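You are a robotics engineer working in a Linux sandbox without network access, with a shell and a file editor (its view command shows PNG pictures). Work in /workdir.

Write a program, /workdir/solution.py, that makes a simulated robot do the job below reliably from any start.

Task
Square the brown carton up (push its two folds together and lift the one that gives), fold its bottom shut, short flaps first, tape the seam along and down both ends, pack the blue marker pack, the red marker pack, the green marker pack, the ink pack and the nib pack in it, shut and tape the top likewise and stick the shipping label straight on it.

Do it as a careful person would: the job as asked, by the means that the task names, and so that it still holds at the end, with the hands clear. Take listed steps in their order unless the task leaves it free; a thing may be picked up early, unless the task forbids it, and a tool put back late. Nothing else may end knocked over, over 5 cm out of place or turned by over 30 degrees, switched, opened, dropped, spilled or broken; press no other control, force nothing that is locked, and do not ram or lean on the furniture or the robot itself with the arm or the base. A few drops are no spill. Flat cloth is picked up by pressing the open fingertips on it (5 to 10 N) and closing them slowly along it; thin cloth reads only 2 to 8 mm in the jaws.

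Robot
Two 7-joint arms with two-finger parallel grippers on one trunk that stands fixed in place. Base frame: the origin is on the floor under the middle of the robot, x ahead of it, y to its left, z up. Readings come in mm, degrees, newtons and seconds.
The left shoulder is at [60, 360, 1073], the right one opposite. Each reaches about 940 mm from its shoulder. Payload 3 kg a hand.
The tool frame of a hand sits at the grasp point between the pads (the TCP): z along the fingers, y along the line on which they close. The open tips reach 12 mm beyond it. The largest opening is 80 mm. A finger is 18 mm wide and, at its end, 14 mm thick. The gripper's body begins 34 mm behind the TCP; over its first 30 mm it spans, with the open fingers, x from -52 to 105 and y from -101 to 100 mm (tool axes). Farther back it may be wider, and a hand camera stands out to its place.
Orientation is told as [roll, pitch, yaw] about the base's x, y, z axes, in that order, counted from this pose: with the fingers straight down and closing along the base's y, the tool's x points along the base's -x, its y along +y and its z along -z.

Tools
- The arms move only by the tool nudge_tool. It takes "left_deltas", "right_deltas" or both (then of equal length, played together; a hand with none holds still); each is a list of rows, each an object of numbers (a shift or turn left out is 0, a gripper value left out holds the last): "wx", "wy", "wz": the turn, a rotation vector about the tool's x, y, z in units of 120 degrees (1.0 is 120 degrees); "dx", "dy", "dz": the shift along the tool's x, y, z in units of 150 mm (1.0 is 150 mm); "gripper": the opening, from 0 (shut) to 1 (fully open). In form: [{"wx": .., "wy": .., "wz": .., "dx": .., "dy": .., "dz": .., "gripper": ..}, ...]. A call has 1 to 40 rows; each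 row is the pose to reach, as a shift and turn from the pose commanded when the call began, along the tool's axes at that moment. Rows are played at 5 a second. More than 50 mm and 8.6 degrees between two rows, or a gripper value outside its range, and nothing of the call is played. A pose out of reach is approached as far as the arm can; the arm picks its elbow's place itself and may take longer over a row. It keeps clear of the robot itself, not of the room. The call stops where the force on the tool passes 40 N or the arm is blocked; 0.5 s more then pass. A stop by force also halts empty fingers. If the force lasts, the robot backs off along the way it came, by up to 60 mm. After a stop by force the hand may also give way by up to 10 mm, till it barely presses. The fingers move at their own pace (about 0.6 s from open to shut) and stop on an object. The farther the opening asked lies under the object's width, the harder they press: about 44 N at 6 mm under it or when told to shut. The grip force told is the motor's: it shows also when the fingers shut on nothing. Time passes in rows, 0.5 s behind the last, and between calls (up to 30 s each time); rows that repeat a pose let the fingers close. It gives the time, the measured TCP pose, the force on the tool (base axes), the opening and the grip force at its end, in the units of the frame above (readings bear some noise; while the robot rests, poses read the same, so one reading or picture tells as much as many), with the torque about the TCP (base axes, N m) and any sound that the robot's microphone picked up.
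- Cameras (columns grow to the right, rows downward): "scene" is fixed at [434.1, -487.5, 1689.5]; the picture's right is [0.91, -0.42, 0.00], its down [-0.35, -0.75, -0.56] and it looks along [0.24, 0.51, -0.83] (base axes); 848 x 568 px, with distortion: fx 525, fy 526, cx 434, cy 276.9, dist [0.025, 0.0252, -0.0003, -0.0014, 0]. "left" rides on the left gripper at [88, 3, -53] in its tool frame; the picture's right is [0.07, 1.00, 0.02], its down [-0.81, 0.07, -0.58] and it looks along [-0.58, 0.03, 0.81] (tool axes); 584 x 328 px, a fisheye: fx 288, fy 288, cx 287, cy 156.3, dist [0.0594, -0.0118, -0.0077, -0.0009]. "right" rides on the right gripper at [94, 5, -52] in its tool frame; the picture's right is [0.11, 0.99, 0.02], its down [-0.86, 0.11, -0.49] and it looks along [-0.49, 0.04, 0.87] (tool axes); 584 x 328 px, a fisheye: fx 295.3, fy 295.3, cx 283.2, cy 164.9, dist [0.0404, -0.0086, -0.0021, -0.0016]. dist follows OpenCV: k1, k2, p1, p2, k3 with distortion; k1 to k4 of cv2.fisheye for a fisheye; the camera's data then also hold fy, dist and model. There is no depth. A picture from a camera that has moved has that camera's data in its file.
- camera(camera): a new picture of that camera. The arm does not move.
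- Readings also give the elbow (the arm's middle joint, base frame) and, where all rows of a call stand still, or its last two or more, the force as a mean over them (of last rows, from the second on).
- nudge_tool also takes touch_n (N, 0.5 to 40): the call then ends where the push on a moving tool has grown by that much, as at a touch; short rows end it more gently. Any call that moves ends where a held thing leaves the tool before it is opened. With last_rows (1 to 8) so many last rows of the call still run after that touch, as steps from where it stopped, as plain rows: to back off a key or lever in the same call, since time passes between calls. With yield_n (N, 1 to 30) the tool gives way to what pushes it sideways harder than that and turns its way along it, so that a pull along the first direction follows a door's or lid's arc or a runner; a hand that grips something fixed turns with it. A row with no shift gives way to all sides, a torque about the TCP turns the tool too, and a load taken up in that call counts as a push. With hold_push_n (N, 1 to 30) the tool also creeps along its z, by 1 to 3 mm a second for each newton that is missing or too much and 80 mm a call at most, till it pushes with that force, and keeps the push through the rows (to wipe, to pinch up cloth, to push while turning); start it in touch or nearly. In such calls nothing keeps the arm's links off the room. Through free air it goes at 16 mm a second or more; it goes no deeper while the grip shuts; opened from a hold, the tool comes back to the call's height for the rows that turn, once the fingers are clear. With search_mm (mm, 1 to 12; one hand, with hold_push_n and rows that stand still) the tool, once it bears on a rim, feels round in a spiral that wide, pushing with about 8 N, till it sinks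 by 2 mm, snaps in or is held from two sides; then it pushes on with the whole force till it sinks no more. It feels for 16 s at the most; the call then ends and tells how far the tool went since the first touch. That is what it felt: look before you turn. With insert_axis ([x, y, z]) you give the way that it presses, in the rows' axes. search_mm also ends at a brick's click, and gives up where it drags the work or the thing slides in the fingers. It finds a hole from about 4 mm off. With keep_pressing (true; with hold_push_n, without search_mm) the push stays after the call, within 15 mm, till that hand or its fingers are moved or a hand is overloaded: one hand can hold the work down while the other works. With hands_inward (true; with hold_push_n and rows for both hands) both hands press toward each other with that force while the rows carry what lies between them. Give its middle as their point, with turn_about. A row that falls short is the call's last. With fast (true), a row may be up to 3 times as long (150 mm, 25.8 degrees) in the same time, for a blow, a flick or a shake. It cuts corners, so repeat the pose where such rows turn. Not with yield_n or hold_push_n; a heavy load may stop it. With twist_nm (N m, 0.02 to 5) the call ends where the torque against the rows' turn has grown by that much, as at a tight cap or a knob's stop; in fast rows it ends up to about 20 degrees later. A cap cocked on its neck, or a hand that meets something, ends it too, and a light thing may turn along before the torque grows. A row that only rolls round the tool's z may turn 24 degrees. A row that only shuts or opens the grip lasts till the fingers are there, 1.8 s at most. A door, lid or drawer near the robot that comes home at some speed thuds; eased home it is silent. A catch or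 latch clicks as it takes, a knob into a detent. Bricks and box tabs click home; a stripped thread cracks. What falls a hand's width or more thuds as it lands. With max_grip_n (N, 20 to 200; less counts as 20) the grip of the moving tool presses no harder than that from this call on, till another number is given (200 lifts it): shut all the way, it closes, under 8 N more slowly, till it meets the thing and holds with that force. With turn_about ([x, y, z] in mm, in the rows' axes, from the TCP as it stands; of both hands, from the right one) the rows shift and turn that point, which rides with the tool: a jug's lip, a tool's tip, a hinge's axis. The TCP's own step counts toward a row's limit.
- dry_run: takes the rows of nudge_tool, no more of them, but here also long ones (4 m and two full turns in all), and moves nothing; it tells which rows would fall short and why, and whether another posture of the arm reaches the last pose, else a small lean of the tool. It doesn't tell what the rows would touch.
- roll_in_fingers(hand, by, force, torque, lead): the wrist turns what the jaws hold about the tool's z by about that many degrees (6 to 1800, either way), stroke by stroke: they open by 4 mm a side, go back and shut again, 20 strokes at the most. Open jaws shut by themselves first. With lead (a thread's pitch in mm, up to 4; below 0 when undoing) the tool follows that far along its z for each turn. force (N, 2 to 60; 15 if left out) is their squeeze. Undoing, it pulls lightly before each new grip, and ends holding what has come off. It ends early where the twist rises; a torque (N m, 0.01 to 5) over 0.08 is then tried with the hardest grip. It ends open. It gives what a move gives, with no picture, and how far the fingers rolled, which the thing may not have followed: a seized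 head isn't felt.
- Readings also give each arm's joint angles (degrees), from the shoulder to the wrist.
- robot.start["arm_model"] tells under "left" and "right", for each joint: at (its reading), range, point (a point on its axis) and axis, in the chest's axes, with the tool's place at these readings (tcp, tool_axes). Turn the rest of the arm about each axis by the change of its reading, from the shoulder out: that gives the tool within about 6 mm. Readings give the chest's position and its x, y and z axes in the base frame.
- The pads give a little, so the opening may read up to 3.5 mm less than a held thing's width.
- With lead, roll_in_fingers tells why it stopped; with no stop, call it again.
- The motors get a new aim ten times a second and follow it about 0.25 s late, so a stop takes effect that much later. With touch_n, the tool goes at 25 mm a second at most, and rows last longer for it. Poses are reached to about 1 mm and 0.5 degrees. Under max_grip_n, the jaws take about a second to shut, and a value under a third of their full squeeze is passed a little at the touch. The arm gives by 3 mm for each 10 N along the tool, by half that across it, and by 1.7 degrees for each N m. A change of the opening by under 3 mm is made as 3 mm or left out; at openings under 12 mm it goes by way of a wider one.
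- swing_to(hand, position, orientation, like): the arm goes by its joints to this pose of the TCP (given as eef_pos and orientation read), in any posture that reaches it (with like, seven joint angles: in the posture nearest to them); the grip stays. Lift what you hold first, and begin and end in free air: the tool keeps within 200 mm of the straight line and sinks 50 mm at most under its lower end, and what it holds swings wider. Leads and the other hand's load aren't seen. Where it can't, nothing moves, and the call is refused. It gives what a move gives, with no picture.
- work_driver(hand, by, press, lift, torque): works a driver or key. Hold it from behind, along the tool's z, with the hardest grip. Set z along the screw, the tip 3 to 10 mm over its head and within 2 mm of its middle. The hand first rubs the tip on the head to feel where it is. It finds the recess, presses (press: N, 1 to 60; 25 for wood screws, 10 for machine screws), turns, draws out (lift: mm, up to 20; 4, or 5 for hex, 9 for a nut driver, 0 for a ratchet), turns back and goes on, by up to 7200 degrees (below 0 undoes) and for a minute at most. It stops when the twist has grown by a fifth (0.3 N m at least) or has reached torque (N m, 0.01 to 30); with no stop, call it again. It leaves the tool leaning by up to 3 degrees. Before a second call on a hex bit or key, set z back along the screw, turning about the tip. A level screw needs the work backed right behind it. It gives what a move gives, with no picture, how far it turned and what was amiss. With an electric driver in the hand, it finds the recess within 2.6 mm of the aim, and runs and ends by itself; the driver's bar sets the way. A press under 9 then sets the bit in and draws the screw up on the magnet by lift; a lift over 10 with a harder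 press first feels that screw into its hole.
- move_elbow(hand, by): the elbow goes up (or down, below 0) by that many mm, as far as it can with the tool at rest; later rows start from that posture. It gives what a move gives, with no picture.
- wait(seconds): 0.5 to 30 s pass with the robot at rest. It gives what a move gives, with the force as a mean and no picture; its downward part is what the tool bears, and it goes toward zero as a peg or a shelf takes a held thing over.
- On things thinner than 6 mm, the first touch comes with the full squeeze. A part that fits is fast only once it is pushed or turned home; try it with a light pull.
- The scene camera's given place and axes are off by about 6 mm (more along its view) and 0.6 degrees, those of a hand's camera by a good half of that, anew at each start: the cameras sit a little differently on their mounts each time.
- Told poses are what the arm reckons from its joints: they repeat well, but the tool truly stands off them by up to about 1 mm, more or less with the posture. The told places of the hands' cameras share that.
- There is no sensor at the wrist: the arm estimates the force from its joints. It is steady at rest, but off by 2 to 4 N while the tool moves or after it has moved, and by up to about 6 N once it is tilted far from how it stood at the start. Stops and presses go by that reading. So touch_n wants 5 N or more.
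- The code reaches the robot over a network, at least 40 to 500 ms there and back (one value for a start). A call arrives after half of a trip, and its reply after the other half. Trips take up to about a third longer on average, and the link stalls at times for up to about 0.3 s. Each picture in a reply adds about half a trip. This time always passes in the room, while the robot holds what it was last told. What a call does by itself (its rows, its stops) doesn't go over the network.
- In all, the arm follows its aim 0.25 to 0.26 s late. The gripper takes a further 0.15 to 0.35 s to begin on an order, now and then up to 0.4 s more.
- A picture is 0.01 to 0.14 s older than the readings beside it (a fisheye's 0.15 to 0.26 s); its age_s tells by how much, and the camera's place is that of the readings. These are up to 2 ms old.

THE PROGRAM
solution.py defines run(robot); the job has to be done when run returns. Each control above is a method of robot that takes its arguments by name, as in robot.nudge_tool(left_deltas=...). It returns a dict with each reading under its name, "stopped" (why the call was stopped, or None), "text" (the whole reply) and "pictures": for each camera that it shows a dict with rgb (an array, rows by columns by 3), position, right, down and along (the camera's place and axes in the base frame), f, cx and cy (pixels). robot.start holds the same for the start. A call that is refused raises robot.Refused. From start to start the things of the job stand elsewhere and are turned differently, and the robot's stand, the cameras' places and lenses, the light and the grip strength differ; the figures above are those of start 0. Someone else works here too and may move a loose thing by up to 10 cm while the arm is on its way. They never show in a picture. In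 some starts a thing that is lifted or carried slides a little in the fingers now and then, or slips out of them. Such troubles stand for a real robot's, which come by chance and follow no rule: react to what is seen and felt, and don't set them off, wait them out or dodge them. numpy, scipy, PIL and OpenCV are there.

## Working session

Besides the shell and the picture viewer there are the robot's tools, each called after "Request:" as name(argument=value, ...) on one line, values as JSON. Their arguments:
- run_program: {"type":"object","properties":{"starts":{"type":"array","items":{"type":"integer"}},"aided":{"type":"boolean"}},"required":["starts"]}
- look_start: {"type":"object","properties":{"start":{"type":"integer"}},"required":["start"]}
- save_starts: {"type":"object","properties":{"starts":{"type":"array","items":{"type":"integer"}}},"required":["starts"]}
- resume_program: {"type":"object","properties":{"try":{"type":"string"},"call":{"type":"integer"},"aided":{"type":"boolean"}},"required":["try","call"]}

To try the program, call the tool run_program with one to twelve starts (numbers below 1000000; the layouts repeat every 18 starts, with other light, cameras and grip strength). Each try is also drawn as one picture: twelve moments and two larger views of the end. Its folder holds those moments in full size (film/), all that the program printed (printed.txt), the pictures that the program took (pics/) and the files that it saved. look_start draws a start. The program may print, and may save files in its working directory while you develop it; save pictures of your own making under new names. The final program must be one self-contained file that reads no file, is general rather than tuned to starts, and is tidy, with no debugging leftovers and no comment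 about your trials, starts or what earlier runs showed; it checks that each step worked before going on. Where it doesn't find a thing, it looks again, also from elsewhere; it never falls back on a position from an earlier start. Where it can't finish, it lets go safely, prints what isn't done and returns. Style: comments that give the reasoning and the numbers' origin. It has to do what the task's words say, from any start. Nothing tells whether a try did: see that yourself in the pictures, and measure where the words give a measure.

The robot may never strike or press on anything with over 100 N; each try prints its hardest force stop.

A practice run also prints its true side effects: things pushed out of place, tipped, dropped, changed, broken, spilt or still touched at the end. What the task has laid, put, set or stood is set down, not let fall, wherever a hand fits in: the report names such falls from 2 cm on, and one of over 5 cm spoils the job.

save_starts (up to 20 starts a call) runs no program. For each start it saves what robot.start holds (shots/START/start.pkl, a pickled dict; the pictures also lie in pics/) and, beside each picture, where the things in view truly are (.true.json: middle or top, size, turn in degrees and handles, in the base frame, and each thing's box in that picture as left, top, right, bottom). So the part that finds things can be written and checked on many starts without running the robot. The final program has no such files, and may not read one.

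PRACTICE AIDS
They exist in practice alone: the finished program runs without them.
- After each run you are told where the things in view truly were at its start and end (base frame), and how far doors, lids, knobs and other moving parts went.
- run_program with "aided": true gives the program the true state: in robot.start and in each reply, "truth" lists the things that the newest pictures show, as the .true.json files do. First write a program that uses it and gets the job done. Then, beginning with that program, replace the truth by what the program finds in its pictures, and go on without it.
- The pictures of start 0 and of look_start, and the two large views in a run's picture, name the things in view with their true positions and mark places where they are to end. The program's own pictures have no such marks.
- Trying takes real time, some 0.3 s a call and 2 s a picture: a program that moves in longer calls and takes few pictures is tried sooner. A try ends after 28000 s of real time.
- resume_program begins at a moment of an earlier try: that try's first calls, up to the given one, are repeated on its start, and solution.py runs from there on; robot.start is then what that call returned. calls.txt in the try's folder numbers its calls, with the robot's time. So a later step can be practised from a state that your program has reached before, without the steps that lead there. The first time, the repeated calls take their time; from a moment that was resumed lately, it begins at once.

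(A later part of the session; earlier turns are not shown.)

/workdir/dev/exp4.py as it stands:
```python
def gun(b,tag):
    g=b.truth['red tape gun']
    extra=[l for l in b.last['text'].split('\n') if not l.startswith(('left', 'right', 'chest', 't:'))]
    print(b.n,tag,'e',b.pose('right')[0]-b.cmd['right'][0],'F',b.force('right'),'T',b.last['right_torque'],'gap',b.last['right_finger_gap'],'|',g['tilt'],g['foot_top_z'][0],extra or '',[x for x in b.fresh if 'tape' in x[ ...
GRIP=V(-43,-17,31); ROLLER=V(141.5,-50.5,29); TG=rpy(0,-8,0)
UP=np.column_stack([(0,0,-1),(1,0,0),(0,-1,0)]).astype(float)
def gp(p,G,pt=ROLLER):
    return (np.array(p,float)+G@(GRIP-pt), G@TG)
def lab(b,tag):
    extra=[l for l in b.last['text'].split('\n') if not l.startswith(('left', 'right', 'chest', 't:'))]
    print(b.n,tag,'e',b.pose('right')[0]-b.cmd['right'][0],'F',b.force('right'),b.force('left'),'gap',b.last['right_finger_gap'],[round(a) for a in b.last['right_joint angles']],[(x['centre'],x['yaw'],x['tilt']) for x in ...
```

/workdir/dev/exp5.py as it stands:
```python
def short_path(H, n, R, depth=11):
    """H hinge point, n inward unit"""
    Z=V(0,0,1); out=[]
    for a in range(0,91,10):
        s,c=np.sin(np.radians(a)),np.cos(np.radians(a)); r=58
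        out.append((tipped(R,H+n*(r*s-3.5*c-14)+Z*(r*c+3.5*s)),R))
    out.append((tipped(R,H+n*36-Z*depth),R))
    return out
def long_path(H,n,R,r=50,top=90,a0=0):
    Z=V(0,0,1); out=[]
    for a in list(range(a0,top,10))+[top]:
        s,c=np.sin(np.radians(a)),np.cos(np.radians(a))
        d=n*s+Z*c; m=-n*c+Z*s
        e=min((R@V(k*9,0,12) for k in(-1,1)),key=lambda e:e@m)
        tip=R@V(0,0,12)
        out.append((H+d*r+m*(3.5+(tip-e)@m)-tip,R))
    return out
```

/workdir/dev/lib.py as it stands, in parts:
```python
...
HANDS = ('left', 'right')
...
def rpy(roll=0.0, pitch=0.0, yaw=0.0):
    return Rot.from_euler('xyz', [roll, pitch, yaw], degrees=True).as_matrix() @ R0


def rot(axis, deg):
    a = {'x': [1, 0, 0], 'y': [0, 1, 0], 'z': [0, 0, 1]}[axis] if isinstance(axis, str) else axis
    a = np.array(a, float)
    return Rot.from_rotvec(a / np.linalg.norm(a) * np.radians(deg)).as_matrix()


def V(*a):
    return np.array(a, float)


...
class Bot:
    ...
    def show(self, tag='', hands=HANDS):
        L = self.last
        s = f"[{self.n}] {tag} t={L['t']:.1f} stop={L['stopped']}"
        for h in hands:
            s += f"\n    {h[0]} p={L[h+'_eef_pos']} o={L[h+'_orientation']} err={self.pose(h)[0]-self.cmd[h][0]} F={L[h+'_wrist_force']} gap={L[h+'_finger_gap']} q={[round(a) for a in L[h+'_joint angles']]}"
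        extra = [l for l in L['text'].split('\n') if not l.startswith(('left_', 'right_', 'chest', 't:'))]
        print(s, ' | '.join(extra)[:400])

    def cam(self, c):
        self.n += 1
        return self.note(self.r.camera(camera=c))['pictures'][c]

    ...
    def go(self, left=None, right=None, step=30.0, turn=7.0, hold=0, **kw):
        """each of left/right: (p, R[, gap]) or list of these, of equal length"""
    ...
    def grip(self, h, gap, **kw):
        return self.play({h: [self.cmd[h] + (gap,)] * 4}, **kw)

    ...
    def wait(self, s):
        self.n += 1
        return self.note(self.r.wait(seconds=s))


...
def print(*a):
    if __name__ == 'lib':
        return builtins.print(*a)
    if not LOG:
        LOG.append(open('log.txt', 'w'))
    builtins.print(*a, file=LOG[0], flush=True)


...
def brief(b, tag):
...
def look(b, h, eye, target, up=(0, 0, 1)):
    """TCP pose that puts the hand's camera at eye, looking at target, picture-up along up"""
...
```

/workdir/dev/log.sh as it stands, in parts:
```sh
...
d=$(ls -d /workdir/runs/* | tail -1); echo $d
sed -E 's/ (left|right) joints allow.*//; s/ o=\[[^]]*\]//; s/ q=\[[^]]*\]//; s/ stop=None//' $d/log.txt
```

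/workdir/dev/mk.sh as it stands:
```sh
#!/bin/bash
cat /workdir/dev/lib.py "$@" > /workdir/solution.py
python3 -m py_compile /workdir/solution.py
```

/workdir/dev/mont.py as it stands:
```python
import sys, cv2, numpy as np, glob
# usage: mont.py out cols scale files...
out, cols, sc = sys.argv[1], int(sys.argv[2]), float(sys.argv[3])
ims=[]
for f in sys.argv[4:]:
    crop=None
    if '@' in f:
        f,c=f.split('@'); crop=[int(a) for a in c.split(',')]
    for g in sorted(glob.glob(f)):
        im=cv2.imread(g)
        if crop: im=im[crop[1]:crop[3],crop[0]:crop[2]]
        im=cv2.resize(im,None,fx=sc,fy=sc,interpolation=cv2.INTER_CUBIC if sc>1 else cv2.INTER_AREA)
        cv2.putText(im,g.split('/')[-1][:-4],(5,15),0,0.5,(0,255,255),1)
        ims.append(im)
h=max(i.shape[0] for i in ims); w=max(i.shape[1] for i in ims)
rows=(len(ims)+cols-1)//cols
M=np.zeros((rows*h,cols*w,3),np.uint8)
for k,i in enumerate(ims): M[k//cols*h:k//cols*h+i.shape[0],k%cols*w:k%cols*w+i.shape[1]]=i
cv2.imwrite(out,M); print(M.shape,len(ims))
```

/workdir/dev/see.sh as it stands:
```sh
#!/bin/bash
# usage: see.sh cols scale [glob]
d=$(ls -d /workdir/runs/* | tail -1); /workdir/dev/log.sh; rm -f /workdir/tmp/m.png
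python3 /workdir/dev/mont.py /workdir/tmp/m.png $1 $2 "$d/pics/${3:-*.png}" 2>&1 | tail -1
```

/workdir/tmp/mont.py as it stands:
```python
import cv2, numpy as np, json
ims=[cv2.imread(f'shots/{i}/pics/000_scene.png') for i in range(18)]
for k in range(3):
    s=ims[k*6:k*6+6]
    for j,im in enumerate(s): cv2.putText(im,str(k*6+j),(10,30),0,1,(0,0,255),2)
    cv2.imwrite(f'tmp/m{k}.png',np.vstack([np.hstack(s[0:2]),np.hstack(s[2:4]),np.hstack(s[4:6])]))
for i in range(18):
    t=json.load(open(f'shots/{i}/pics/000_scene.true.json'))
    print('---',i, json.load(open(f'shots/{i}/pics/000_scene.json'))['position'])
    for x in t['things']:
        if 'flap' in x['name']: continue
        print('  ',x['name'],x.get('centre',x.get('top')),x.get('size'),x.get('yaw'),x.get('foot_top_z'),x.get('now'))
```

View /workdir/tmp/m.png

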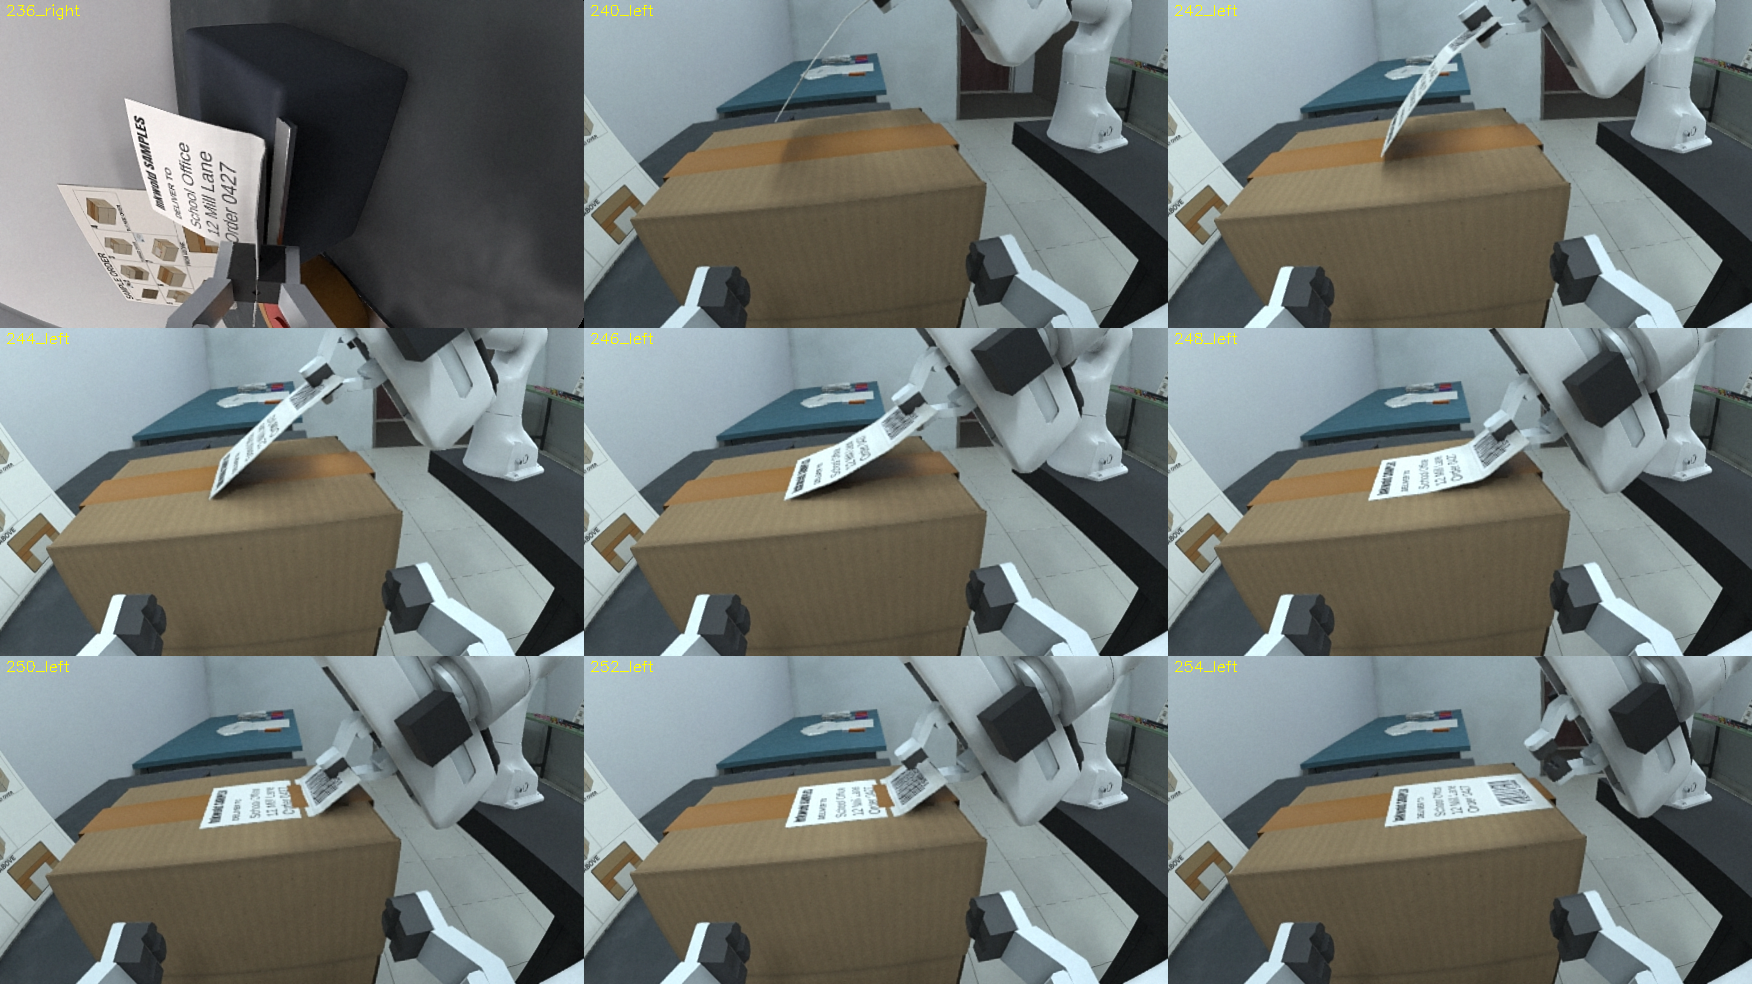

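```bash
cd /workdir
tail -1 runs/040_start4/calls.txt; cat > dev/exp3.py <<'EOF'
def run(robot):
    b = Bot(robot)
    def hands(C,phi,th,sq,tilt=None):
        """C: point midway between the tips' middles"""
        out={}
        t=(40 if th<-90 else 30)*np.cos(np.radians(th)) if tilt is None else tilt
        for h,s in (('left',1),('right',-1)):
            B=rot('z',phi)@rot('y',th)
            flat=rot('x',-90*s)@rpy(0,0,90*s)
            R=B@rot('x',t*s)@flat
            k=9*np.sign(t)
            out[h]=(C+B@V(0,s*(78.75-sq),k)-R@V(k,0,12),R,80)
        return out
    C=V(619,-17,740+109)
    b.go(right=[(V(470,-200,1050),None),(V(560,-300,1050),rpy())],left=[(V(560,280,1050),None),(V(560,280,1050),rpy())])
    b.go(**hands(C+V(0,0,150),0,-90,-60,30*0)); b.show('mid')
    b.go(**hands(C+V(0,0,120),1,-180,-40)); b.go(**hands(C,1,-180,-15)); b.show('start')
    for sq in (0,3,6):
        b.go(**hands(C,1,-180,sq),step=3,hold=2); brief(b,f'sq{sq}')
    C2=V(660,-17,740+215)
    b.go(**hands(C2,1,-180,6),step=10,hold=2); brief(b,'lift')
    for t0 in (-180,-135,-90,-45):
        w=[hands(C2,1,t,6) for t in range(t0+5,t0+46,5)]
        b.go(left=[x['left'] for x in w],right=[x['right'] for x in w],hold=2); brief(b,f'th{t0+45}'); lab(b,'')
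    b.cam('scene')
    b.go(**hands(V(660,-17,740+90),1,0,6),step=10,hold=2); brief(b,'low')
    for z in (76,72,69):
        b.go(**hands(V(660,-17,740+z),1,0,6),step=3,hold=2); brief(b,f'z{z}')
    b.go(**hands(V(660,-17,740+z),1,0,-25),step=5,hold=2); brief(b,f'rel'); b.show('')
    b.go(**hands(V(660,-17,740+260),1,0,-80))
    b.go(right=(V(520,-300,1080),rpy()),left=(V(560,300,1050),rpy()));b.cam('scene')
EOF
dev/mk.sh dev/exp4.py dev/exp5.py dev/exp3.py
```

```text
199 481.2 s camera
```

Request:
resume_program(try="040_start4", call=198, aided=true)

```text
start 4: the program ran to its end; ended at 532 s after 21 calls; force stops 0; side effects: none; picture: runs/041_start4/film.png
truly, at the start (base frame, mm): brown carton middle [697.0, 52.0, 742.0], turned -89.0 degrees; marker pack middle [607.0, 320.0, 751.0], turned -87.0 degrees; brown carton inside top [652.0, 51.0, 818.0], turned -89.0 degrees; marker pack middle [704.0, 295.0, 751.0], turned -83.0 degrees; marker pack middle [810.0, 298.0, 751.0], turned -82.0 degrees; ink pack middle [891.0, 334.0, 760.0], turned -71.0 degrees; nib pack middle [883.0, 190.0, 760.0], turned -96.0 degrees; shipping label middle [764.0, -461.0, 815.0], turned -95.0 degrees; red tape gun middle [710.0, -317.0, 769.0], turned 1.0 degrees; brown carton back bottom flap middle [611.0, -100.0, 751.0], turned to 0.0 degrees (shut 90.0, open 0.0); brown carton back wall middle [700.0, -98.0, 751.0], turned to 178.0 degrees (shut 90.0, open 0.0); brown carton back top flap middle [789.0, -96.0, 751.0], turned to 0.0 degrees (shut 90.0, open 0.0); brown carton left bottom flap middle [611.0, 85.0, 748.0], turned to 0.0 degrees (shut 90.0, open 0.0); brown carton front bottom flap middle [608.0, 50.0, 742.0], turned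 to 0.0 degrees (shut 90.0, open 0.0); brown carton left wall middle [696.0, 87.0, 748.0], turned to 2.0 degrees (shut 90.0, open 0.0); label feeder middle [789.0, -463.0, 777.0], turned -95.0 degrees
truly, at the end (base frame, mm): brown carton middle [579.0, 55.0, 854.0], turned -94.0 degrees; marker pack middle [607.0, 320.0, 751.0], turned -87.0 degrees; marker pack middle [704.0, 298.0, 751.0], turned -84.0 degrees; marker pack middle [810.0, 298.0, 751.0], turned -82.0 degrees; ink pack middle [891.0, 334.0, 760.0], turned -71.0 degrees; nib pack middle [883.0, 190.0, 760.0], turned -96.0 degrees; shipping label middle [626.0, -24.0, 902.0], turned -94.0 degrees; brown carton right wall middle [573.0, -21.0, 965.0], turned to 89.9 degrees (shut 90.0, open 0.0); brown carton back wall middle [568.0, -98.0, 853.0], turned to 90.1 degrees (shut 90.0, open 0.0); brown carton right top flap middle [489.0, -15.0, 965.0], turned to 0.0 degrees (shut 90.0, open 0.0); brown carton back top flap middle [480.0, -91.0, 853.0], turned to 0.6 degrees (shut 90.0, open 0.0); brown carton front top flap middle [490.0, 61.0, 854.0], turned to 0.4 degrees (shut 90.0, open 0.0); brown carton right bottom flap middle [620.0, -24.0, 927.0], turned to 89.9 degrees (shut 90.0, open 0.0); brown carton back bottom flap middle [621.0, -63.0, 854.0], turned to 90.2 degrees (shut 90.0, open 0.0); brown carton front bottom flap middle [626.0, 14.0, 854.0], turned to 90.2 degrees (shut 90.0, open 0.0); red tape gun middle [708.0, -316.0, 769.0], turned 1.0 degrees
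truly, parts that move: brown carton back bottom flap turns from 90 (shut) to 0 (open) degrees: 0 at the start, 0 to 90.2 on the way, 90.2 at the end; brown carton back wall turns from 90 (shut) to 0 (open) degrees: 178 at the start, 90.1 to 178 on the way, 90.1 at the end; brown carton back top flap turns from 90 (shut) to 0 (open) degrees: 0 at the start, 0 to 0.6 on the way, 0.6 at the end; brown carton left bottom flap turns from 90 (shut) to 0 (open) degrees: 0 at the start, 0 to 89.9 on the way, 89.9 at the end; brown carton front bottom flap turns from 90 (shut) to 0 (open) degrees: 0 at the start, 0 to 90.3 on the way, 90.2 at the end; brown carton left wall turns from 90 (shut) to 0 (open) degrees: 2 at the start, 2 to 89.9 on the way, 89.9 at the end; brown carton right wall turns from 90 (shut) to 0 (open) degrees: 89.9 at the start, 89.9 to 89.9 on the way, 89.9 at the end; brown carton right bottom flap turns from 90 (shut) to 0 (open) degrees: 90 at the start, 89.9 to 90 on the way, 89.9 at the end
```

```bash
cd /workdir && d=$(ls -d runs/* | tail -1); sed -E 's/ (left|right) joints allow.*//; s/ o=\[[^]]*\]//; s/ (bb|fb|lb|rb|lw|rw|bw)=90//g' $d/log.txt | cut -c1-220; python3 dev/mont.py tmp/m.png 2 0.8 "$d/pics/*scene.png"
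```

```text
[2] mid t=490.3 stop=None
    l p=[619.1, 133.1, 999.4] err=[ 0.1 -0.7  0.4] F=[-3.9, 2.2, 1.9] gap=80.1 q=[17, 26, -16, 118, 96, 94, -52]
    r p=[619.1, -167.3, 997.9] err=[ 0.1  0.4 -1.1] F=[-0.3, 0.9, -4.7] gap=80.1 q=[-72, 95, 83, 125, -5, 36, -4]
[4] start t=495.4 stop=None
    l p=[617.1, 91.9, 859.0] err=[-0.   0.2  0.2] F=[-2.4, 1.1, 2.7] gap=80.1 q=[30, 30, -15, 116, 82, 54, -135]
    r p=[621.0, -126.1, 858.5] err=[ 0.1 -0.4 -0.3] F=[1.5, 0.1, -0.6] gap=80.1 q=[-57, 79, 70, 120, -41, 30, -65]
5 sq0 t=498 lF=[-2,3,2] e=0.5 g=80.1 rF=[0,-1,-3] e=0.6 g=80.1 c=[618,60,866] yaw=-179 tilt=90
6 sq3 t=499 lF=[-2,8,2] e=3.2 g=80.1 rF=[0,-6,-3] e=2.6 g=80.1 c=[618,60,866] yaw=-179 tilt=90
7 sq6 t=500 lF=[-3,13,1] e=6.6 g=80.1 rF=[-1,-12,-2] e=5.2 g=80.1 c=[618,61,866] yaw=-179 tilt=90
8 lift t=504 lF=[-2,1,1] e=0.4 g=80.1 rF=[0,0,-4] e=0.5 g=80.1 c=[609,60,866] yaw=-178 tilt=90
9 th-135 t=506 lF=[-2,1,4] e=1.7 g=79.8 rF=[-2,1,0] e=0.9 g=79.8 c=[606,58,866] yaw=-178 tilt=90
9  e [-0.  -0.9  0.2] F [-1.9  0.8 -0.4] [-1.9  1.4  4.1] gap 79.8 [-47, 83, 80, 94, -11, 64, -44] [([561.0, -20.0, 919.0], -87.0, 0)] []
10 th-90 t=509 lF=[-2,12,7] e=6.7 g=79.3 rF=[0,-8,0] e=5.3 g=79.6 c=[580,57,866] yaw=-177 tilt=90
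10  e [ 1.3 -5.2  0.2] F [-0.3 -7.6  0.3] [-1.7 11.6  6.9] gap 79.6 [-55, 83, 76, 112, 20, 38, -24] [([535.0, -21.0, 919.0], -87.0, 0)] []
11 th-45 t=512 lF=[-4,12,2] e=6.1 g=80.1 rF=[0,-9,-3] e=5.6 g=80.1 c=[547,57,889] yaw=-178 tilt=90
11  e [ 0.5 -5.5 -0.9] F [ 0. -9. -3.] [-4.3 11.7  1.6] gap 80.1 [-54, 66, 77, 122, 42, 15, 11] [([506.0, -20.0, 946.0], -88.0, 5)] []
12 th0 t=515 lF=[-2,10,1] e=5.1 g=80.1 rF=[0,-9,-3] e=5.2 g=80.1 c=[530,58,967] yaw=-179 tilt=90
12  e [ 1.  -5.1 -0.1] F [ 0.1 -8.8 -2.9] [-2.2 10.3  1.2] gap 80.1 [-39, 41, 58, 112, 40, 41, 66] [([527.0, -18.0, 1038.0], -89.0, 39)] []
14 low t=519 lF=[-3,11,1] e=5.2 g=80.1 rF=[-1,-8,0] e=4.9 g=80.1 c=[538,58,874] yaw=-180 tilt=90 lt=4
15 z76 t=521 lF=[-2,11,3] e=5.2 g=80.1 rF=[-2,-9,-1] e=4.7 g=80.1 c=[543,58,869] yaw=-179 tilt=90 lt=4
16 z72 t=522 lF=[-3,10,3] e=5.0 g=80.1 rF=[-1,-7,-1] e=4.9 g=80.1 c=[544,58,867] yaw=-180 tilt=90 lt=3
17 z69 t=524 lF=[-4,10,2] e=5.3 g=80.1 rF=[0,-8,-1] e=4.5 g=80.1 c=[546,59,865] yaw=179 tilt=89 lt=3
18 rel t=526 lF=[-2,0,2] e=0.2 g=80.1 rF=[-1,3,-3] e=0.4 g=80.1 c=[579,55,854] yaw=-94 tilt=90
[18]  t=526.0 stop=None
    l p=[658.1, 101.6, 816.1] err=[ 0.2 -0.  -0.1] F=[-1.9, 0.5, 2.0] gap=80.1 q=[19, 42, -8, 105, 86, 62, 39]
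    r p=[662.1, -135.9, 815.9] err=[ 0.  -0.3 -0.3] F=[-0.7, 2.8, -2.9] gap=80.1 q=[-35, 57, 49, 108, 37, 35, 56]
(454, 1356, 3) 2
```

View /workdir/tmp/m.png

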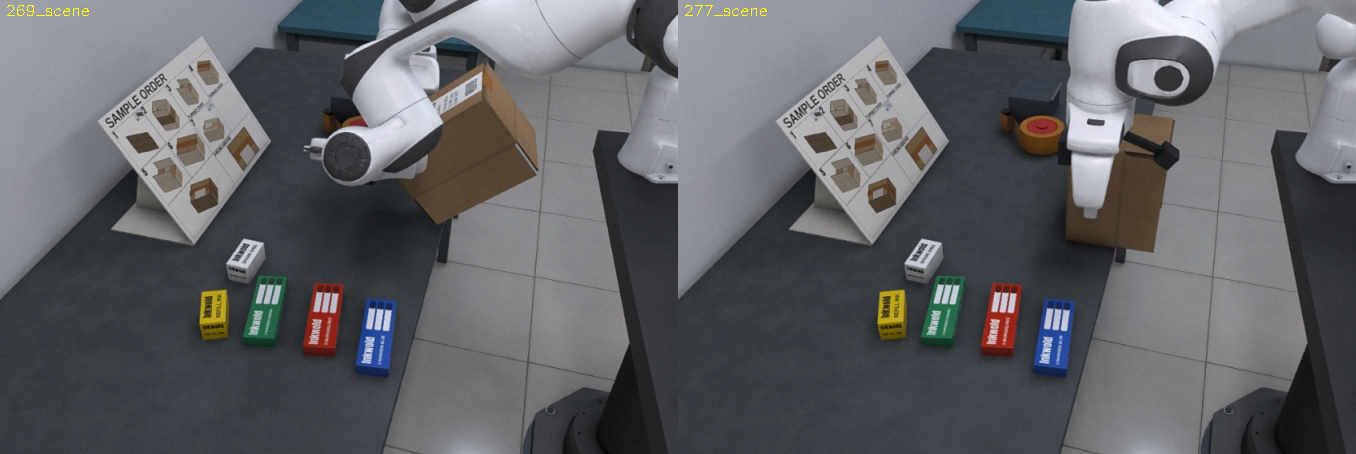

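```bash
cd /workdir && grep -n "500\.\|499\." runs/041_start4/calls.txt; python3 - <<'EOF'
s=open('/workdir/dev/exp3.py').read()
i=s.index("    b.go(right=[(V(470")
s=s[:i]+'''    w=hands(C,1,-180,6); b.cmd={h:w[h][:2] for h in HANDS}
    b.cam('left'); b.cam('scene')
    for z in (5,10,20,35,50,70,100):
        b.go(**hands(C+V(.4*z,0,z),1,-180,6),step=10,hold=2); brief(b,f'lift{z}'); lab(b,'')
'''
open('/workdir/dev/exp3.py','w').write(s)
EOF
dev/mk.sh dev/exp4.py dev/exp5.py dev/exp3.py
```

```text
205:205 500.1 s nudge_tool
```

Request:
resume_program(try="041_start4", call=205, aided=true)

```text
start 4: the program ran to its end; ended at 511 s after 9 calls; force stops 0; side effects: none; picture: runs/042_start4/film.png
truly, at the start (base frame, mm): brown carton middle [697.0, 52.0, 742.0], turned -89.0 degrees; marker pack middle [607.0, 320.0, 751.0], turned -87.0 degrees; brown carton inside top [652.0, 51.0, 818.0], turned -89.0 degrees; marker pack middle [704.0, 295.0, 751.0], turned -83.0 degrees; marker pack middle [810.0, 298.0, 751.0], turned -82.0 degrees; ink pack middle [891.0, 334.0, 760.0], turned -71.0 degrees; nib pack middle [883.0, 190.0, 760.0], turned -96.0 degrees; shipping label middle [764.0, -461.0, 815.0], turned -95.0 degrees; red tape gun middle [710.0, -317.0, 769.0], turned 1.0 degrees; brown carton back bottom flap middle [611.0, -100.0, 751.0], turned to 0.0 degrees (shut 90.0, open 0.0); brown carton back wall middle [700.0, -98.0, 751.0], turned to 178.0 degrees (shut 90.0, open 0.0); brown carton back top flap middle [789.0, -96.0, 751.0], turned to 0.0 degrees (shut 90.0, open 0.0); brown carton left bottom flap middle [611.0, 85.0, 748.0], turned to 0.0 degrees (shut 90.0, open 0.0); brown carton front bottom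 flap middle [608.0, 50.0, 742.0], turned to 0.0 degrees (shut 90.0, open 0.0); brown carton left wall middle [696.0, 87.0, 748.0], turned to 2.0 degrees (shut 90.0, open 0.0); label feeder middle [789.0, -463.0, 777.0], turned -95.0 degrees
truly, at the end (base frame, mm): brown carton middle [619.0, 60.0, 866.0], turned -179.0 degrees; marker pack middle [607.0, 320.0, 751.0], turned -87.0 degrees; marker pack middle [704.0, 298.0, 751.0], turned -84.0 degrees; marker pack middle [810.0, 298.0, 751.0], turned -82.0 degrees; ink pack middle [891.0, 334.0, 760.0], turned -71.0 degrees; nib pack middle [883.0, 190.0, 760.0], turned -96.0 degrees; shipping label middle [571.0, -17.0, 919.0], turned -89.0 degrees; brown carton front bottom flap middle [619.0, 22.0, 917.0], turned to 90.2 degrees (shut 90.0, open 0.0); brown carton back bottom flap middle [620.0, -56.0, 917.0], turned to 90.2 degrees (shut 90.0, open 0.0); brown carton back wall middle [621.0, -94.0, 866.0], turned to 90.1 degrees (shut 90.0, open 0.0); brown carton left wall middle [732.0, -16.0, 866.0], turned to 89.9 degrees (shut 90.0, open 0.0); brown carton right bottom flap middle [546.0, -18.0, 913.0], turned to 89.9 degrees (shut 90.0, open 0.0); brown carton front top flap middle [619.0, 59.0, 778.0], turned to 1.0 degrees (shut 90.0, open 0.0); brown carton back top flap middle [621.0, -93.0, 778.0], turned to 0.7 degrees (shut 90.0, open 0.0); brown carton right wall middle [508.0, -18.0, 866.0], turned to 89.9 degrees (shut 90.0, open 0.0); brown carton left top flap middle [732.0, -16.0, 782.0], turned to 0.0 degrees (shut 90.0, open 0.0)
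truly, parts that move: brown carton back bottom flap turns from 90 (shut) to 0 (open) degrees: 0 at the start, 0 to 90.2 on the way, 90.2 at the end; brown carton back wall turns from 90 (shut) to 0 (open) degrees: 178 at the start, 90.1 to 178 on the way, 90.1 at the end; brown carton back top flap turns from 90 (shut) to 0 (open) degrees: 0 at the start, 0 to 0.8 on the way, 0.7 at the end; brown carton left bottom flap turns from 90 (shut) to 0 (open) degrees: 0 at the start, 0 to 89.9 on the way, 89.9 at the end; brown carton front bottom flap turns from 90 (shut) to 0 (open) degrees: 0 at the start, 0 to 90.2 on the way, 90.2 at the end; brown carton left wall turns from 90 (shut) to 0 (open) degrees: 2 at the start, 2 to 89.9 on the way, 89.9 at the end; brown carton right bottom flap turns from 90 (shut) to 0 (open) degrees: 89.9 at the start, 89.9 to 89.9 on the way, 89.9 at the end; brown carton right wall turns from 90 (shut) to 0 (open) degrees: 89.9 at the start, 89.9 to 89.9 on the way, 89.9 at the end
```

```bash
cd /workdir && cat > dev/log.sh <<'EOF'
#!/bin/bash
d=$(ls -d /workdir/runs/* | tail -1); echo $d
sed -E 's/ (left|right) joints allow.*//; s/ o=\[[^]]*\]//; s/ stop=None//; s/ (bb|fb|lb|rb|lw|rw|bw)=90//g' $d/log.txt | cut -c1-${1:-240}
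EOF
dev/see.sh 2 0.8
```

```text
/workdir/runs/042_start4
3 lift5 t=502 lF=[-4,13,0] e=6.6 g=80.1 rF=[0,-10,-3] e=5.4 g=80.1 c=[618,61,866] yaw=-179 tilt=90
3  e [ 1.  -5.3 -0. ] F [ 0.  -9.8 -3.3] [-3.9 13.2  0.4] gap 80.1 [-54, 79, 71, 118, -42, 30, -63] [([571.0, -16.0, 919.0], -89.0, 0)] []
4 lift10 t=503 lF=[-3,12,1] e=6.8 g=80.1 rF=[-1,-9,0] e=5.2 g=80.1 c=[618,61,866] yaw=-179 tilt=90
4  e [ 1.7 -4.9 -0.1] F [-0.8 -9.2 -0.3] [-2.9 12.5  0.8] gap 80.1 [-54, 78, 71, 118, -41, 31, -63] [([571.0, -16.0, 919.0], -89.0, 0)] []
5 lift20 t=504 lF=[-4,12,1] e=6.7 g=80.1 rF=[-1,-10,-3] e=5.2 g=80.1 c=[618,60,866] yaw=-179 tilt=90
5  e [ 1.3 -5.1 -0. ] F [ -0.7 -10.1  -3.4] [-3.6 12.3  0.8] gap 80.1 [-54, 78, 72, 118, -40, 32, -62] [([571.0, -16.0, 919.0], -89.0, 0)] []
6 lift35 t=506 lF=[-4,14,1] e=6.6 g=80.1 rF=[-1,-10,-2] e=5.2 g=80.1 c=[618,60,866] yaw=-179 tilt=90
6  e [ 1.3 -5.   0.6] F [ -0.9 -10.4  -2.2] [-4.4 14.1  1.2] gap 80.1 [-54, 77, 74, 117, -40, 33, -62] [([571.0, -16.0, 919.0], -89.0, 0)] []
7 lift50 t=507 lF=[-3,11,1] e=7.2 g=80.1 rF=[-1,-10,-2] e=5.0 g=80.1 c=[618,61,866] yaw=-179 tilt=90
7  e [ 1.4 -4.8  0.4] F [ -0.9 -10.2  -2.5] [-3.1 11.4  1. ] gap 80.1 [-54, 77, 75, 116, -38, 34, -62] [([571.0, -16.0, 919.0], -89.0, 0)] []
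8 lift70 t=509 lF=[-3,1,0] e=0.5 g=80.1 rF=[-1,2,-3] e=0.5 g=80.1 c=[619,60,866] yaw=-179 tilt=90
8  e [-0.3  0.3 -0. ] F [-0.8  1.6 -2.7] [-3.2  1.1 -0.1] gap 80.1 [-54, 76, 77, 115, -37, 36, -61] [([571.0, -17.0, 919.0], -89.0, 0)] []
9 lift100 t=511 lF=[-3,2,1] e=0.5 g=80.1 rF=[-1,0,-2] e=0.2 g=80.1 c=[619,60,866] yaw=-179 tilt=90
9  e [-0.1  0.  -0.1] F [-1.4 -0.5 -2. ] [-3.3  2.3  1.4] gap 80.1 [-53, 74, 80, 112, -35, 39, -61] [([571.0, -17.0, 919.0], -89.0, 0)] []
(454, 1356, 3) 2
```

```bash
cd /workdir && python3 - <<'EOF'
s=open('/workdir/dev/exp3.py').read()
i=s.index("    w=hands(C,1,-180,6)")
s=s[:i]+'''    b.go(**hands(C+V(0,0,100),1,-180,-25)); b.go(**hands(C+V(0,0,100),1,-90,-25));  b.go(**hands(C+V(0,0,100),1,0,-25))
    C=C+V(0,0,15)
    for t in (0,10,20,30):
        b.go(**hands(C,1,0,-10,t)); b.go(**hands(C,1,0,6,t),step=3,hold=2); brief(b,f'sq{t}')
        b.go(**hands(C+V(0,0,20),1,0,6,t),step=5,hold=2); brief(b,f'lift{t}')
        b.wait(3); brief(b,'wait')
        b.go(**hands(C,1,0,6,t),step=5); b.go(**hands(C,1,0,-10,t),step=5)
    def vert(z,sq): return dict(left=(C+V(-1.5,79+14-sq,z),rot('x',-45)@rpy(),0),right=(C+V(1.5,-79-14+sq,z),rot('x',45)@rpy(),0))
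    b.go(**hands(C+V(0,0,150),1,0,-80)); 
    b.go(left=(V(560,200,1000),rpy(),80),right=look(b,'right',(560,-20,1000),(560,200,990))); b.cam('right')
'''
open('/workdir/dev/exp3.py','w').write(s)
EOF
dev/mk.sh dev/exp4.py dev/exp5.py dev/exp3.py
```

```text
(no output)
```

Request:
resume_program(try="041_start4", call=202, aided=true)

```text
start 4: the program ran to its end; ended at 558 s after 30 calls; force stops 0; side effects: order carton back is still touched; order carton back bottom is still touched; picture: runs/043_start4/film.png
truly, at the start (base frame, mm): brown carton middle [697.0, 52.0, 742.0], turned -89.0 degrees; marker pack middle [607.0, 320.0, 751.0], turned -87.0 degrees; brown carton inside top [652.0, 51.0, 818.0], turned -89.0 degrees; marker pack middle [704.0, 295.0, 751.0], turned -83.0 degrees; marker pack middle [810.0, 298.0, 751.0], turned -82.0 degrees; ink pack middle [891.0, 334.0, 760.0], turned -71.0 degrees; nib pack middle [883.0, 190.0, 760.0], turned -96.0 degrees; shipping label middle [764.0, -461.0, 815.0], turned -95.0 degrees; red tape gun middle [710.0, -317.0, 769.0], turned 1.0 degrees; brown carton back bottom flap middle [611.0, -100.0, 751.0], turned to 0.0 degrees (shut 90.0, open 0.0); brown carton back wall middle [700.0, -98.0, 751.0], turned to 178.0 degrees (shut 90.0, open 0.0); brown carton back top flap middle [789.0, -96.0, 751.0], turned to 0.0 degrees (shut 90.0, open 0.0); brown carton left bottom flap middle [611.0, 85.0, 748.0], turned to 0.0 degrees (shut 90.0, open 0.0); brown carton front bottom flap middle [608.0, 50.0, 742.0], turned to 0.0 degrees (shut 90.0, open 0.0); brown carton left wall middle [696.0, 87.0, 748.0], turned to 2.0 degrees (shut 90.0, open 0.0); label feeder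 middle [789.0, -463.0, 777.0], turned -95.0 degrees
truly, at the end (base frame, mm): brown carton middle [603.0, 198.0, 877.0], turned 176.0 degrees; marker pack middle [607.0, 320.0, 751.0], turned -87.0 degrees; brown carton inside top [594.0, 111.0, 894.0], turned 176.0 degrees; marker pack middle [704.0, 298.0, 751.0], turned -84.0 degrees; marker pack middle [810.0, 298.0, 751.0], turned -82.0 degrees; ink pack middle [891.0, 334.0, 760.0], turned -71.0 degrees; nib pack middle [883.0, 190.0, 760.0], turned -96.0 degrees; shipping label middle [545.0, 112.0, 891.0], turned -89.0 degrees; brown carton back bottom flap middle [592.0, 73.0, 887.0], turned to 90.1 degrees (shut 90.0, open 0.0); brown carton right bottom flap middle [521.0, 115.0, 880.0], turned to 89.8 degrees (shut 90.0, open 0.0); brown carton front bottom flap middle [592.0, 146.0, 912.0], turned to 90.1 degrees (shut 90.0, open 0.0); brown carton left bottom flap middle [665.0, 105.0, 911.0], turned to 89.8 degrees (shut 90.0, open 0.0); brown carton right wall middle [494.0, 132.0, 829.0], turned to 89.9 degrees (shut 90.0, open 0.0); brown carton left wall middle [713.0, 117.0, 876.0], turned to 89.9 degrees (shut 90.0, open 0.0); brown carton front top flap middle [623.0, 225.0, 795.0], turned to 1.2 degrees (shut 90.0, open 0.0); brown carton right top flap middle [513.0, 159.0, 750.0], turned to -0.0 degrees (shut 90.0, open 0.0)
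truly, parts that move: brown carton back bottom flap turns from 90 (shut) to 0 (open) degrees: 0 at the start, 0 to 90.2 on the way, 90.1 at the end; brown carton back wall turns from 90 (shut) to 0 (open) degrees: 178 at the start, 90.1 to 178 on the way, 90.1 at the end; brown carton back top flap turns from 90 (shut) to 0 (open) degrees: 0 at the start, -93 to 0.8 on the way, -93 at the end; brown carton left bottom flap turns from 90 (shut) to 0 (open) degrees: 0 at the start, 0 to 89.9 on the way, 89.8 at the end; brown carton front bottom flap turns from 90 (shut) to 0 (open) degrees: 0 at the start, 0 to 90.2 on the way, 90.1 at the end; brown carton left wall turns from 90 (shut) to 0 (open) degrees: 2 at the start, 2 to 89.9 on the way, 89.9 at the end; brown carton right bottom flap turns from 90 (shut) to 0 (open) degrees: 89.9 at the start, 89.8 to 89.9 on the way, 89.8 at the end; brown carton right wall turns from 90 (shut) to 0 (open) degrees: 89.9 at the start, 89.9 to 89.9 on the way, 89.9 at the end
```

```bash
cd /workdir && dev/see.sh 2 2
```

```text
/workdir/runs/043_start4
5 sq0 t=508 lF=[-6,14,2] e=6.2 g=80.1 rF=[0,-9,-3] e=6.5 g=80.1 c=[620,60,866] yaw=-179 tilt=90
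6 lift0 t=510 lF=[-5,12,0] e=6.4 g=80.1 rF=[1,-9,-6] e=6.4 g=80.1 c=[620,60,886] yaw=-179 tilt=90
7 wait t=514 lF=[-5,12,0] e=6.4 g=80.1 rF=[1,-9,-6] e=6.4 g=80.1 c=[620,60,886] yaw=-179 tilt=90
11 sq10 t=520 lF=[-5,14,3] e=6.2 g=80.1 rF=[-1,-12,-1] e=6.4 g=80.1 c=[619,60,866] yaw=-179 tilt=90
12 lift10 t=522 lF=[-5,13,1] e=6.3 g=80.1 rF=[2,-10,-3] e=6.3 g=80.1 c=[620,60,885] yaw=-179 tilt=90
13 wait t=525 lF=[-5,13,1] e=6.4 g=80.1 rF=[2,-10,-3] e=6.3 g=80.1 c=[620,60,885] yaw=-179 tilt=90
17 sq20 t=532 lF=[-4,12,2] e=6.4 g=80.1 rF=[0,-10,-2] e=6.1 g=80.1 c=[618,60,866] yaw=-179 tilt=90
18 lift20 t=533 lF=[-4,13,1] e=6.9 g=80.1 rF=[0,-12,-4] e=5.6 g=80.1 c=[618,60,866] yaw=-179 tilt=90
19 wait t=537 lF=[-4,13,1] e=7.0 g=80.1 rF=[0,-12,-4] e=5.6 g=80.1 c=[618,60,866] yaw=-179 tilt=90
23 sq30 t=543 lF=[-3,14,3] e=6.1 g=80.1 rF=[0,-12,-1] e=6.4 g=80.1 c=[618,60,866] yaw=-179 tilt=90
24 lift30 t=545 lF=[-3,12,1] e=6.2 g=80.1 rF=[-1,-12,-4] e=6.1 g=80.1 c=[618,60,866] yaw=-179 tilt=90
25 wait t=549 lF=[-3,12,1] e=6.2 g=80.1 rF=[-1,-12,-4] e=6.1 g=80.1 c=[618,60,866] yaw=-179 tilt=90
(656, 2336, 3) 1
```

```bash
cd /workdir
python3 dev/mont.py tmp/m.png 2 3 "runs/043_start4/pics/*right.png@150,60,450,328" "runs/038_start4/pics/011_right.png@100,200,400,328"
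```

```text
(804, 1800, 3) 2
```

View /workdir/tmp/m.png

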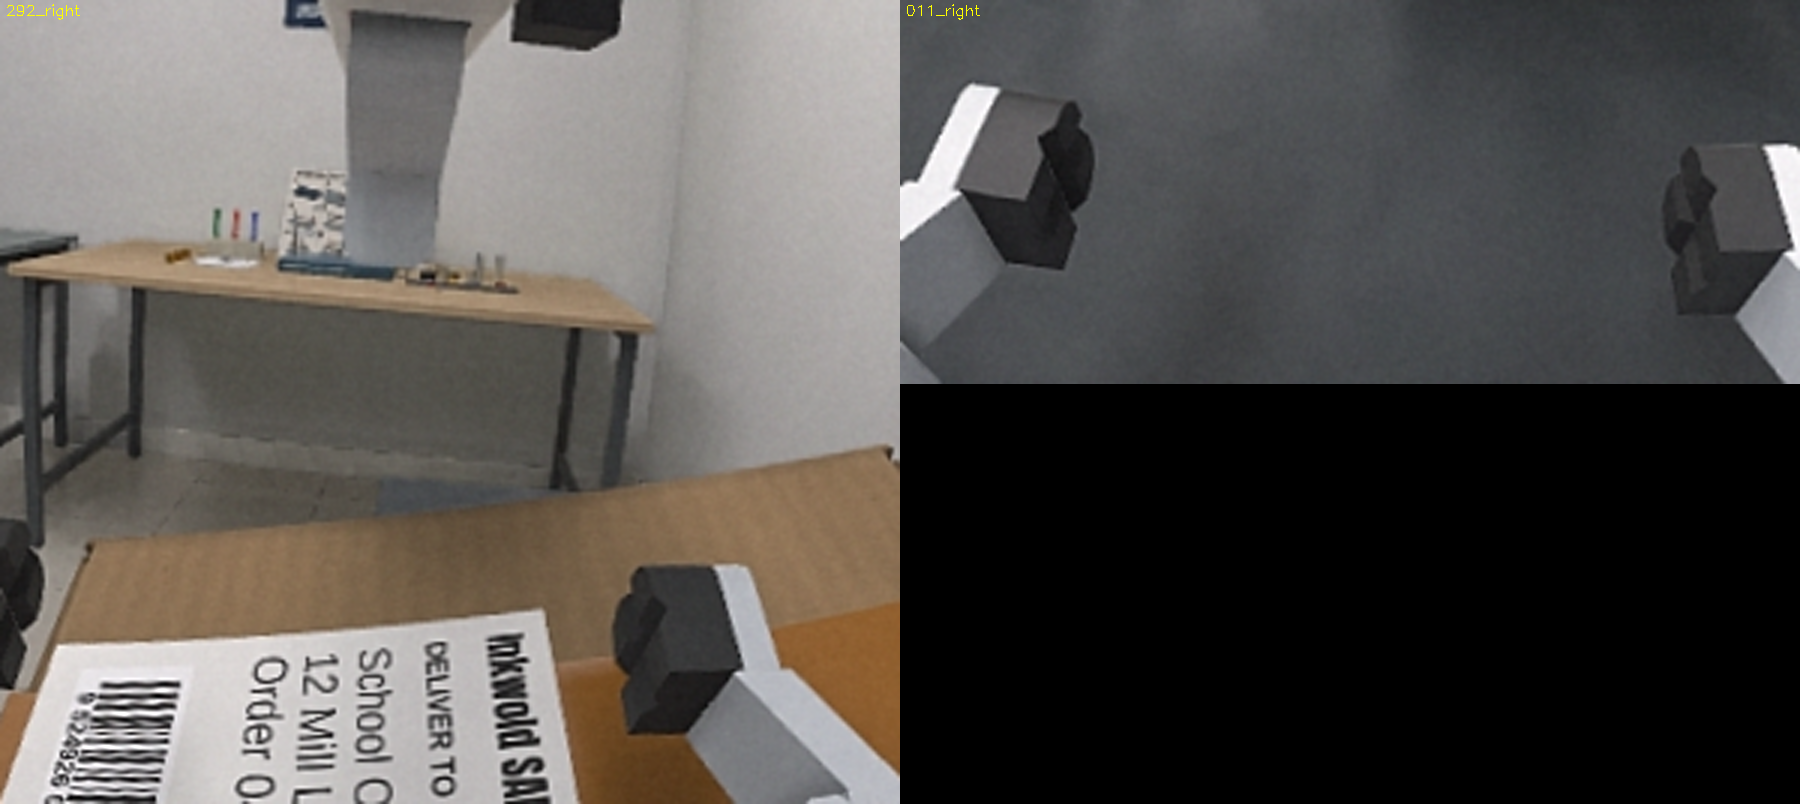

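```bash
cd /workdir && cat > dev/exp3.py <<'EOF'
def run(robot):
    b = Bot(robot)
    def hands(C,th,sq,gap,phi=1):
        out={}
        for h,s in (('left',1),('right',-1)):
            B=rot('z',phi)@rot('y',th)
            R=B@rot('x',-90*s)@rpy(0,0,90*s)
            out[h]=(C+B@V(0,s*(78.75+12-sq),0),R,gap)
        return out
    def seq(ws,**kw): b.go(left=[x['left'] for x in ws],right=[x['right'] for x in ws],**kw)
    Z=V(0,0,1)
    b.go(right=[(V(470,-200,1050),None),(V(560,-300,1050),rpy())],left=[(V(560,280,1050),None),(V(560,280,1050),rpy())])
    P=V(619-65,-18,740+150)
    seq([hands(P+100*Z,-45,-60,36),hands(P,-45,-20,36)]); b.go(**hands(P,-45,6,36),step=5,hold=2); brief(b,'sq'); b.show('')
    P2=V(690,-17,740+113.75+65)
    seq([hands(P+90*Z,-45,6,36),hands(P2+75*Z,0,6,36),hands(P2+30*Z,45,6,36)],step=15,hold=2); brief(b,'turned'); b.show('')
    b.go(**hands(P2,45,6,36),step=5,hold=2); brief(b,'down')
    b.go(**hands(P2,45,-20,36),step=5); brief(b,'rel')
    P=V(690+29-88,-17,740+113.75+55)
    b.go(**hands(P,-90,-20,60)); b.go(**hands(P,-90,6,60),step=5,hold=2); brief(b,'sq')
    P2=V(650+55,-17,740+88)
    seq([hands(P+60*Z,-90,6,60),hands(P2+130*Z,-45,6,60),hands(P2+30*Z,0,6,60)],step=15,hold=2); brief(b,'turned')
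    b.go(**hands(P2,0,6,60),step=5,hold=2); brief(b,'down'); b.show('')
    b.go(**hands(P2,0,-20,60),step=5); brief(b,'rel')
    b.go(**hands(P2+170*Z,0,-60,60)); b.go(right=(V(520,-330,1080),rpy()),left=(V(607,320,950),rpy(0,0,3-90),75))
    print(b.truth['brown carton inside'])
    for (x,y,yaw),v,z in (((607,320,3),-32,150),((704,298,6),32,150)):
        R=rpy(0,0,yaw-90)
        b.go(left=[(V(x,y,1000),R,75),(V(x,y,790),R)]); b.go(left=(V(x,y,758),R),step=8,hold=3); brief(b,'at'); b.grip('left',0,max_grip_n=20); brief(b,'grip')
        b.go(left=[(V(x,y,980),R)],hold=4); brief(b,'up'); b.go(left=[(V(650,-17+v,980),rpy(0,0,1)),(V(650,-17+v,740+z),None)],step=15,hold=3); brief(b,'in'); b.cam('left')
        b.grip('left',60); lab(b,'drop')
        b.go(left=(V(650,-17,1000),None))
EOF
dev/mk.sh dev/exp4.py dev/exp5.py dev/exp3.py
```

```text
(no output)
```

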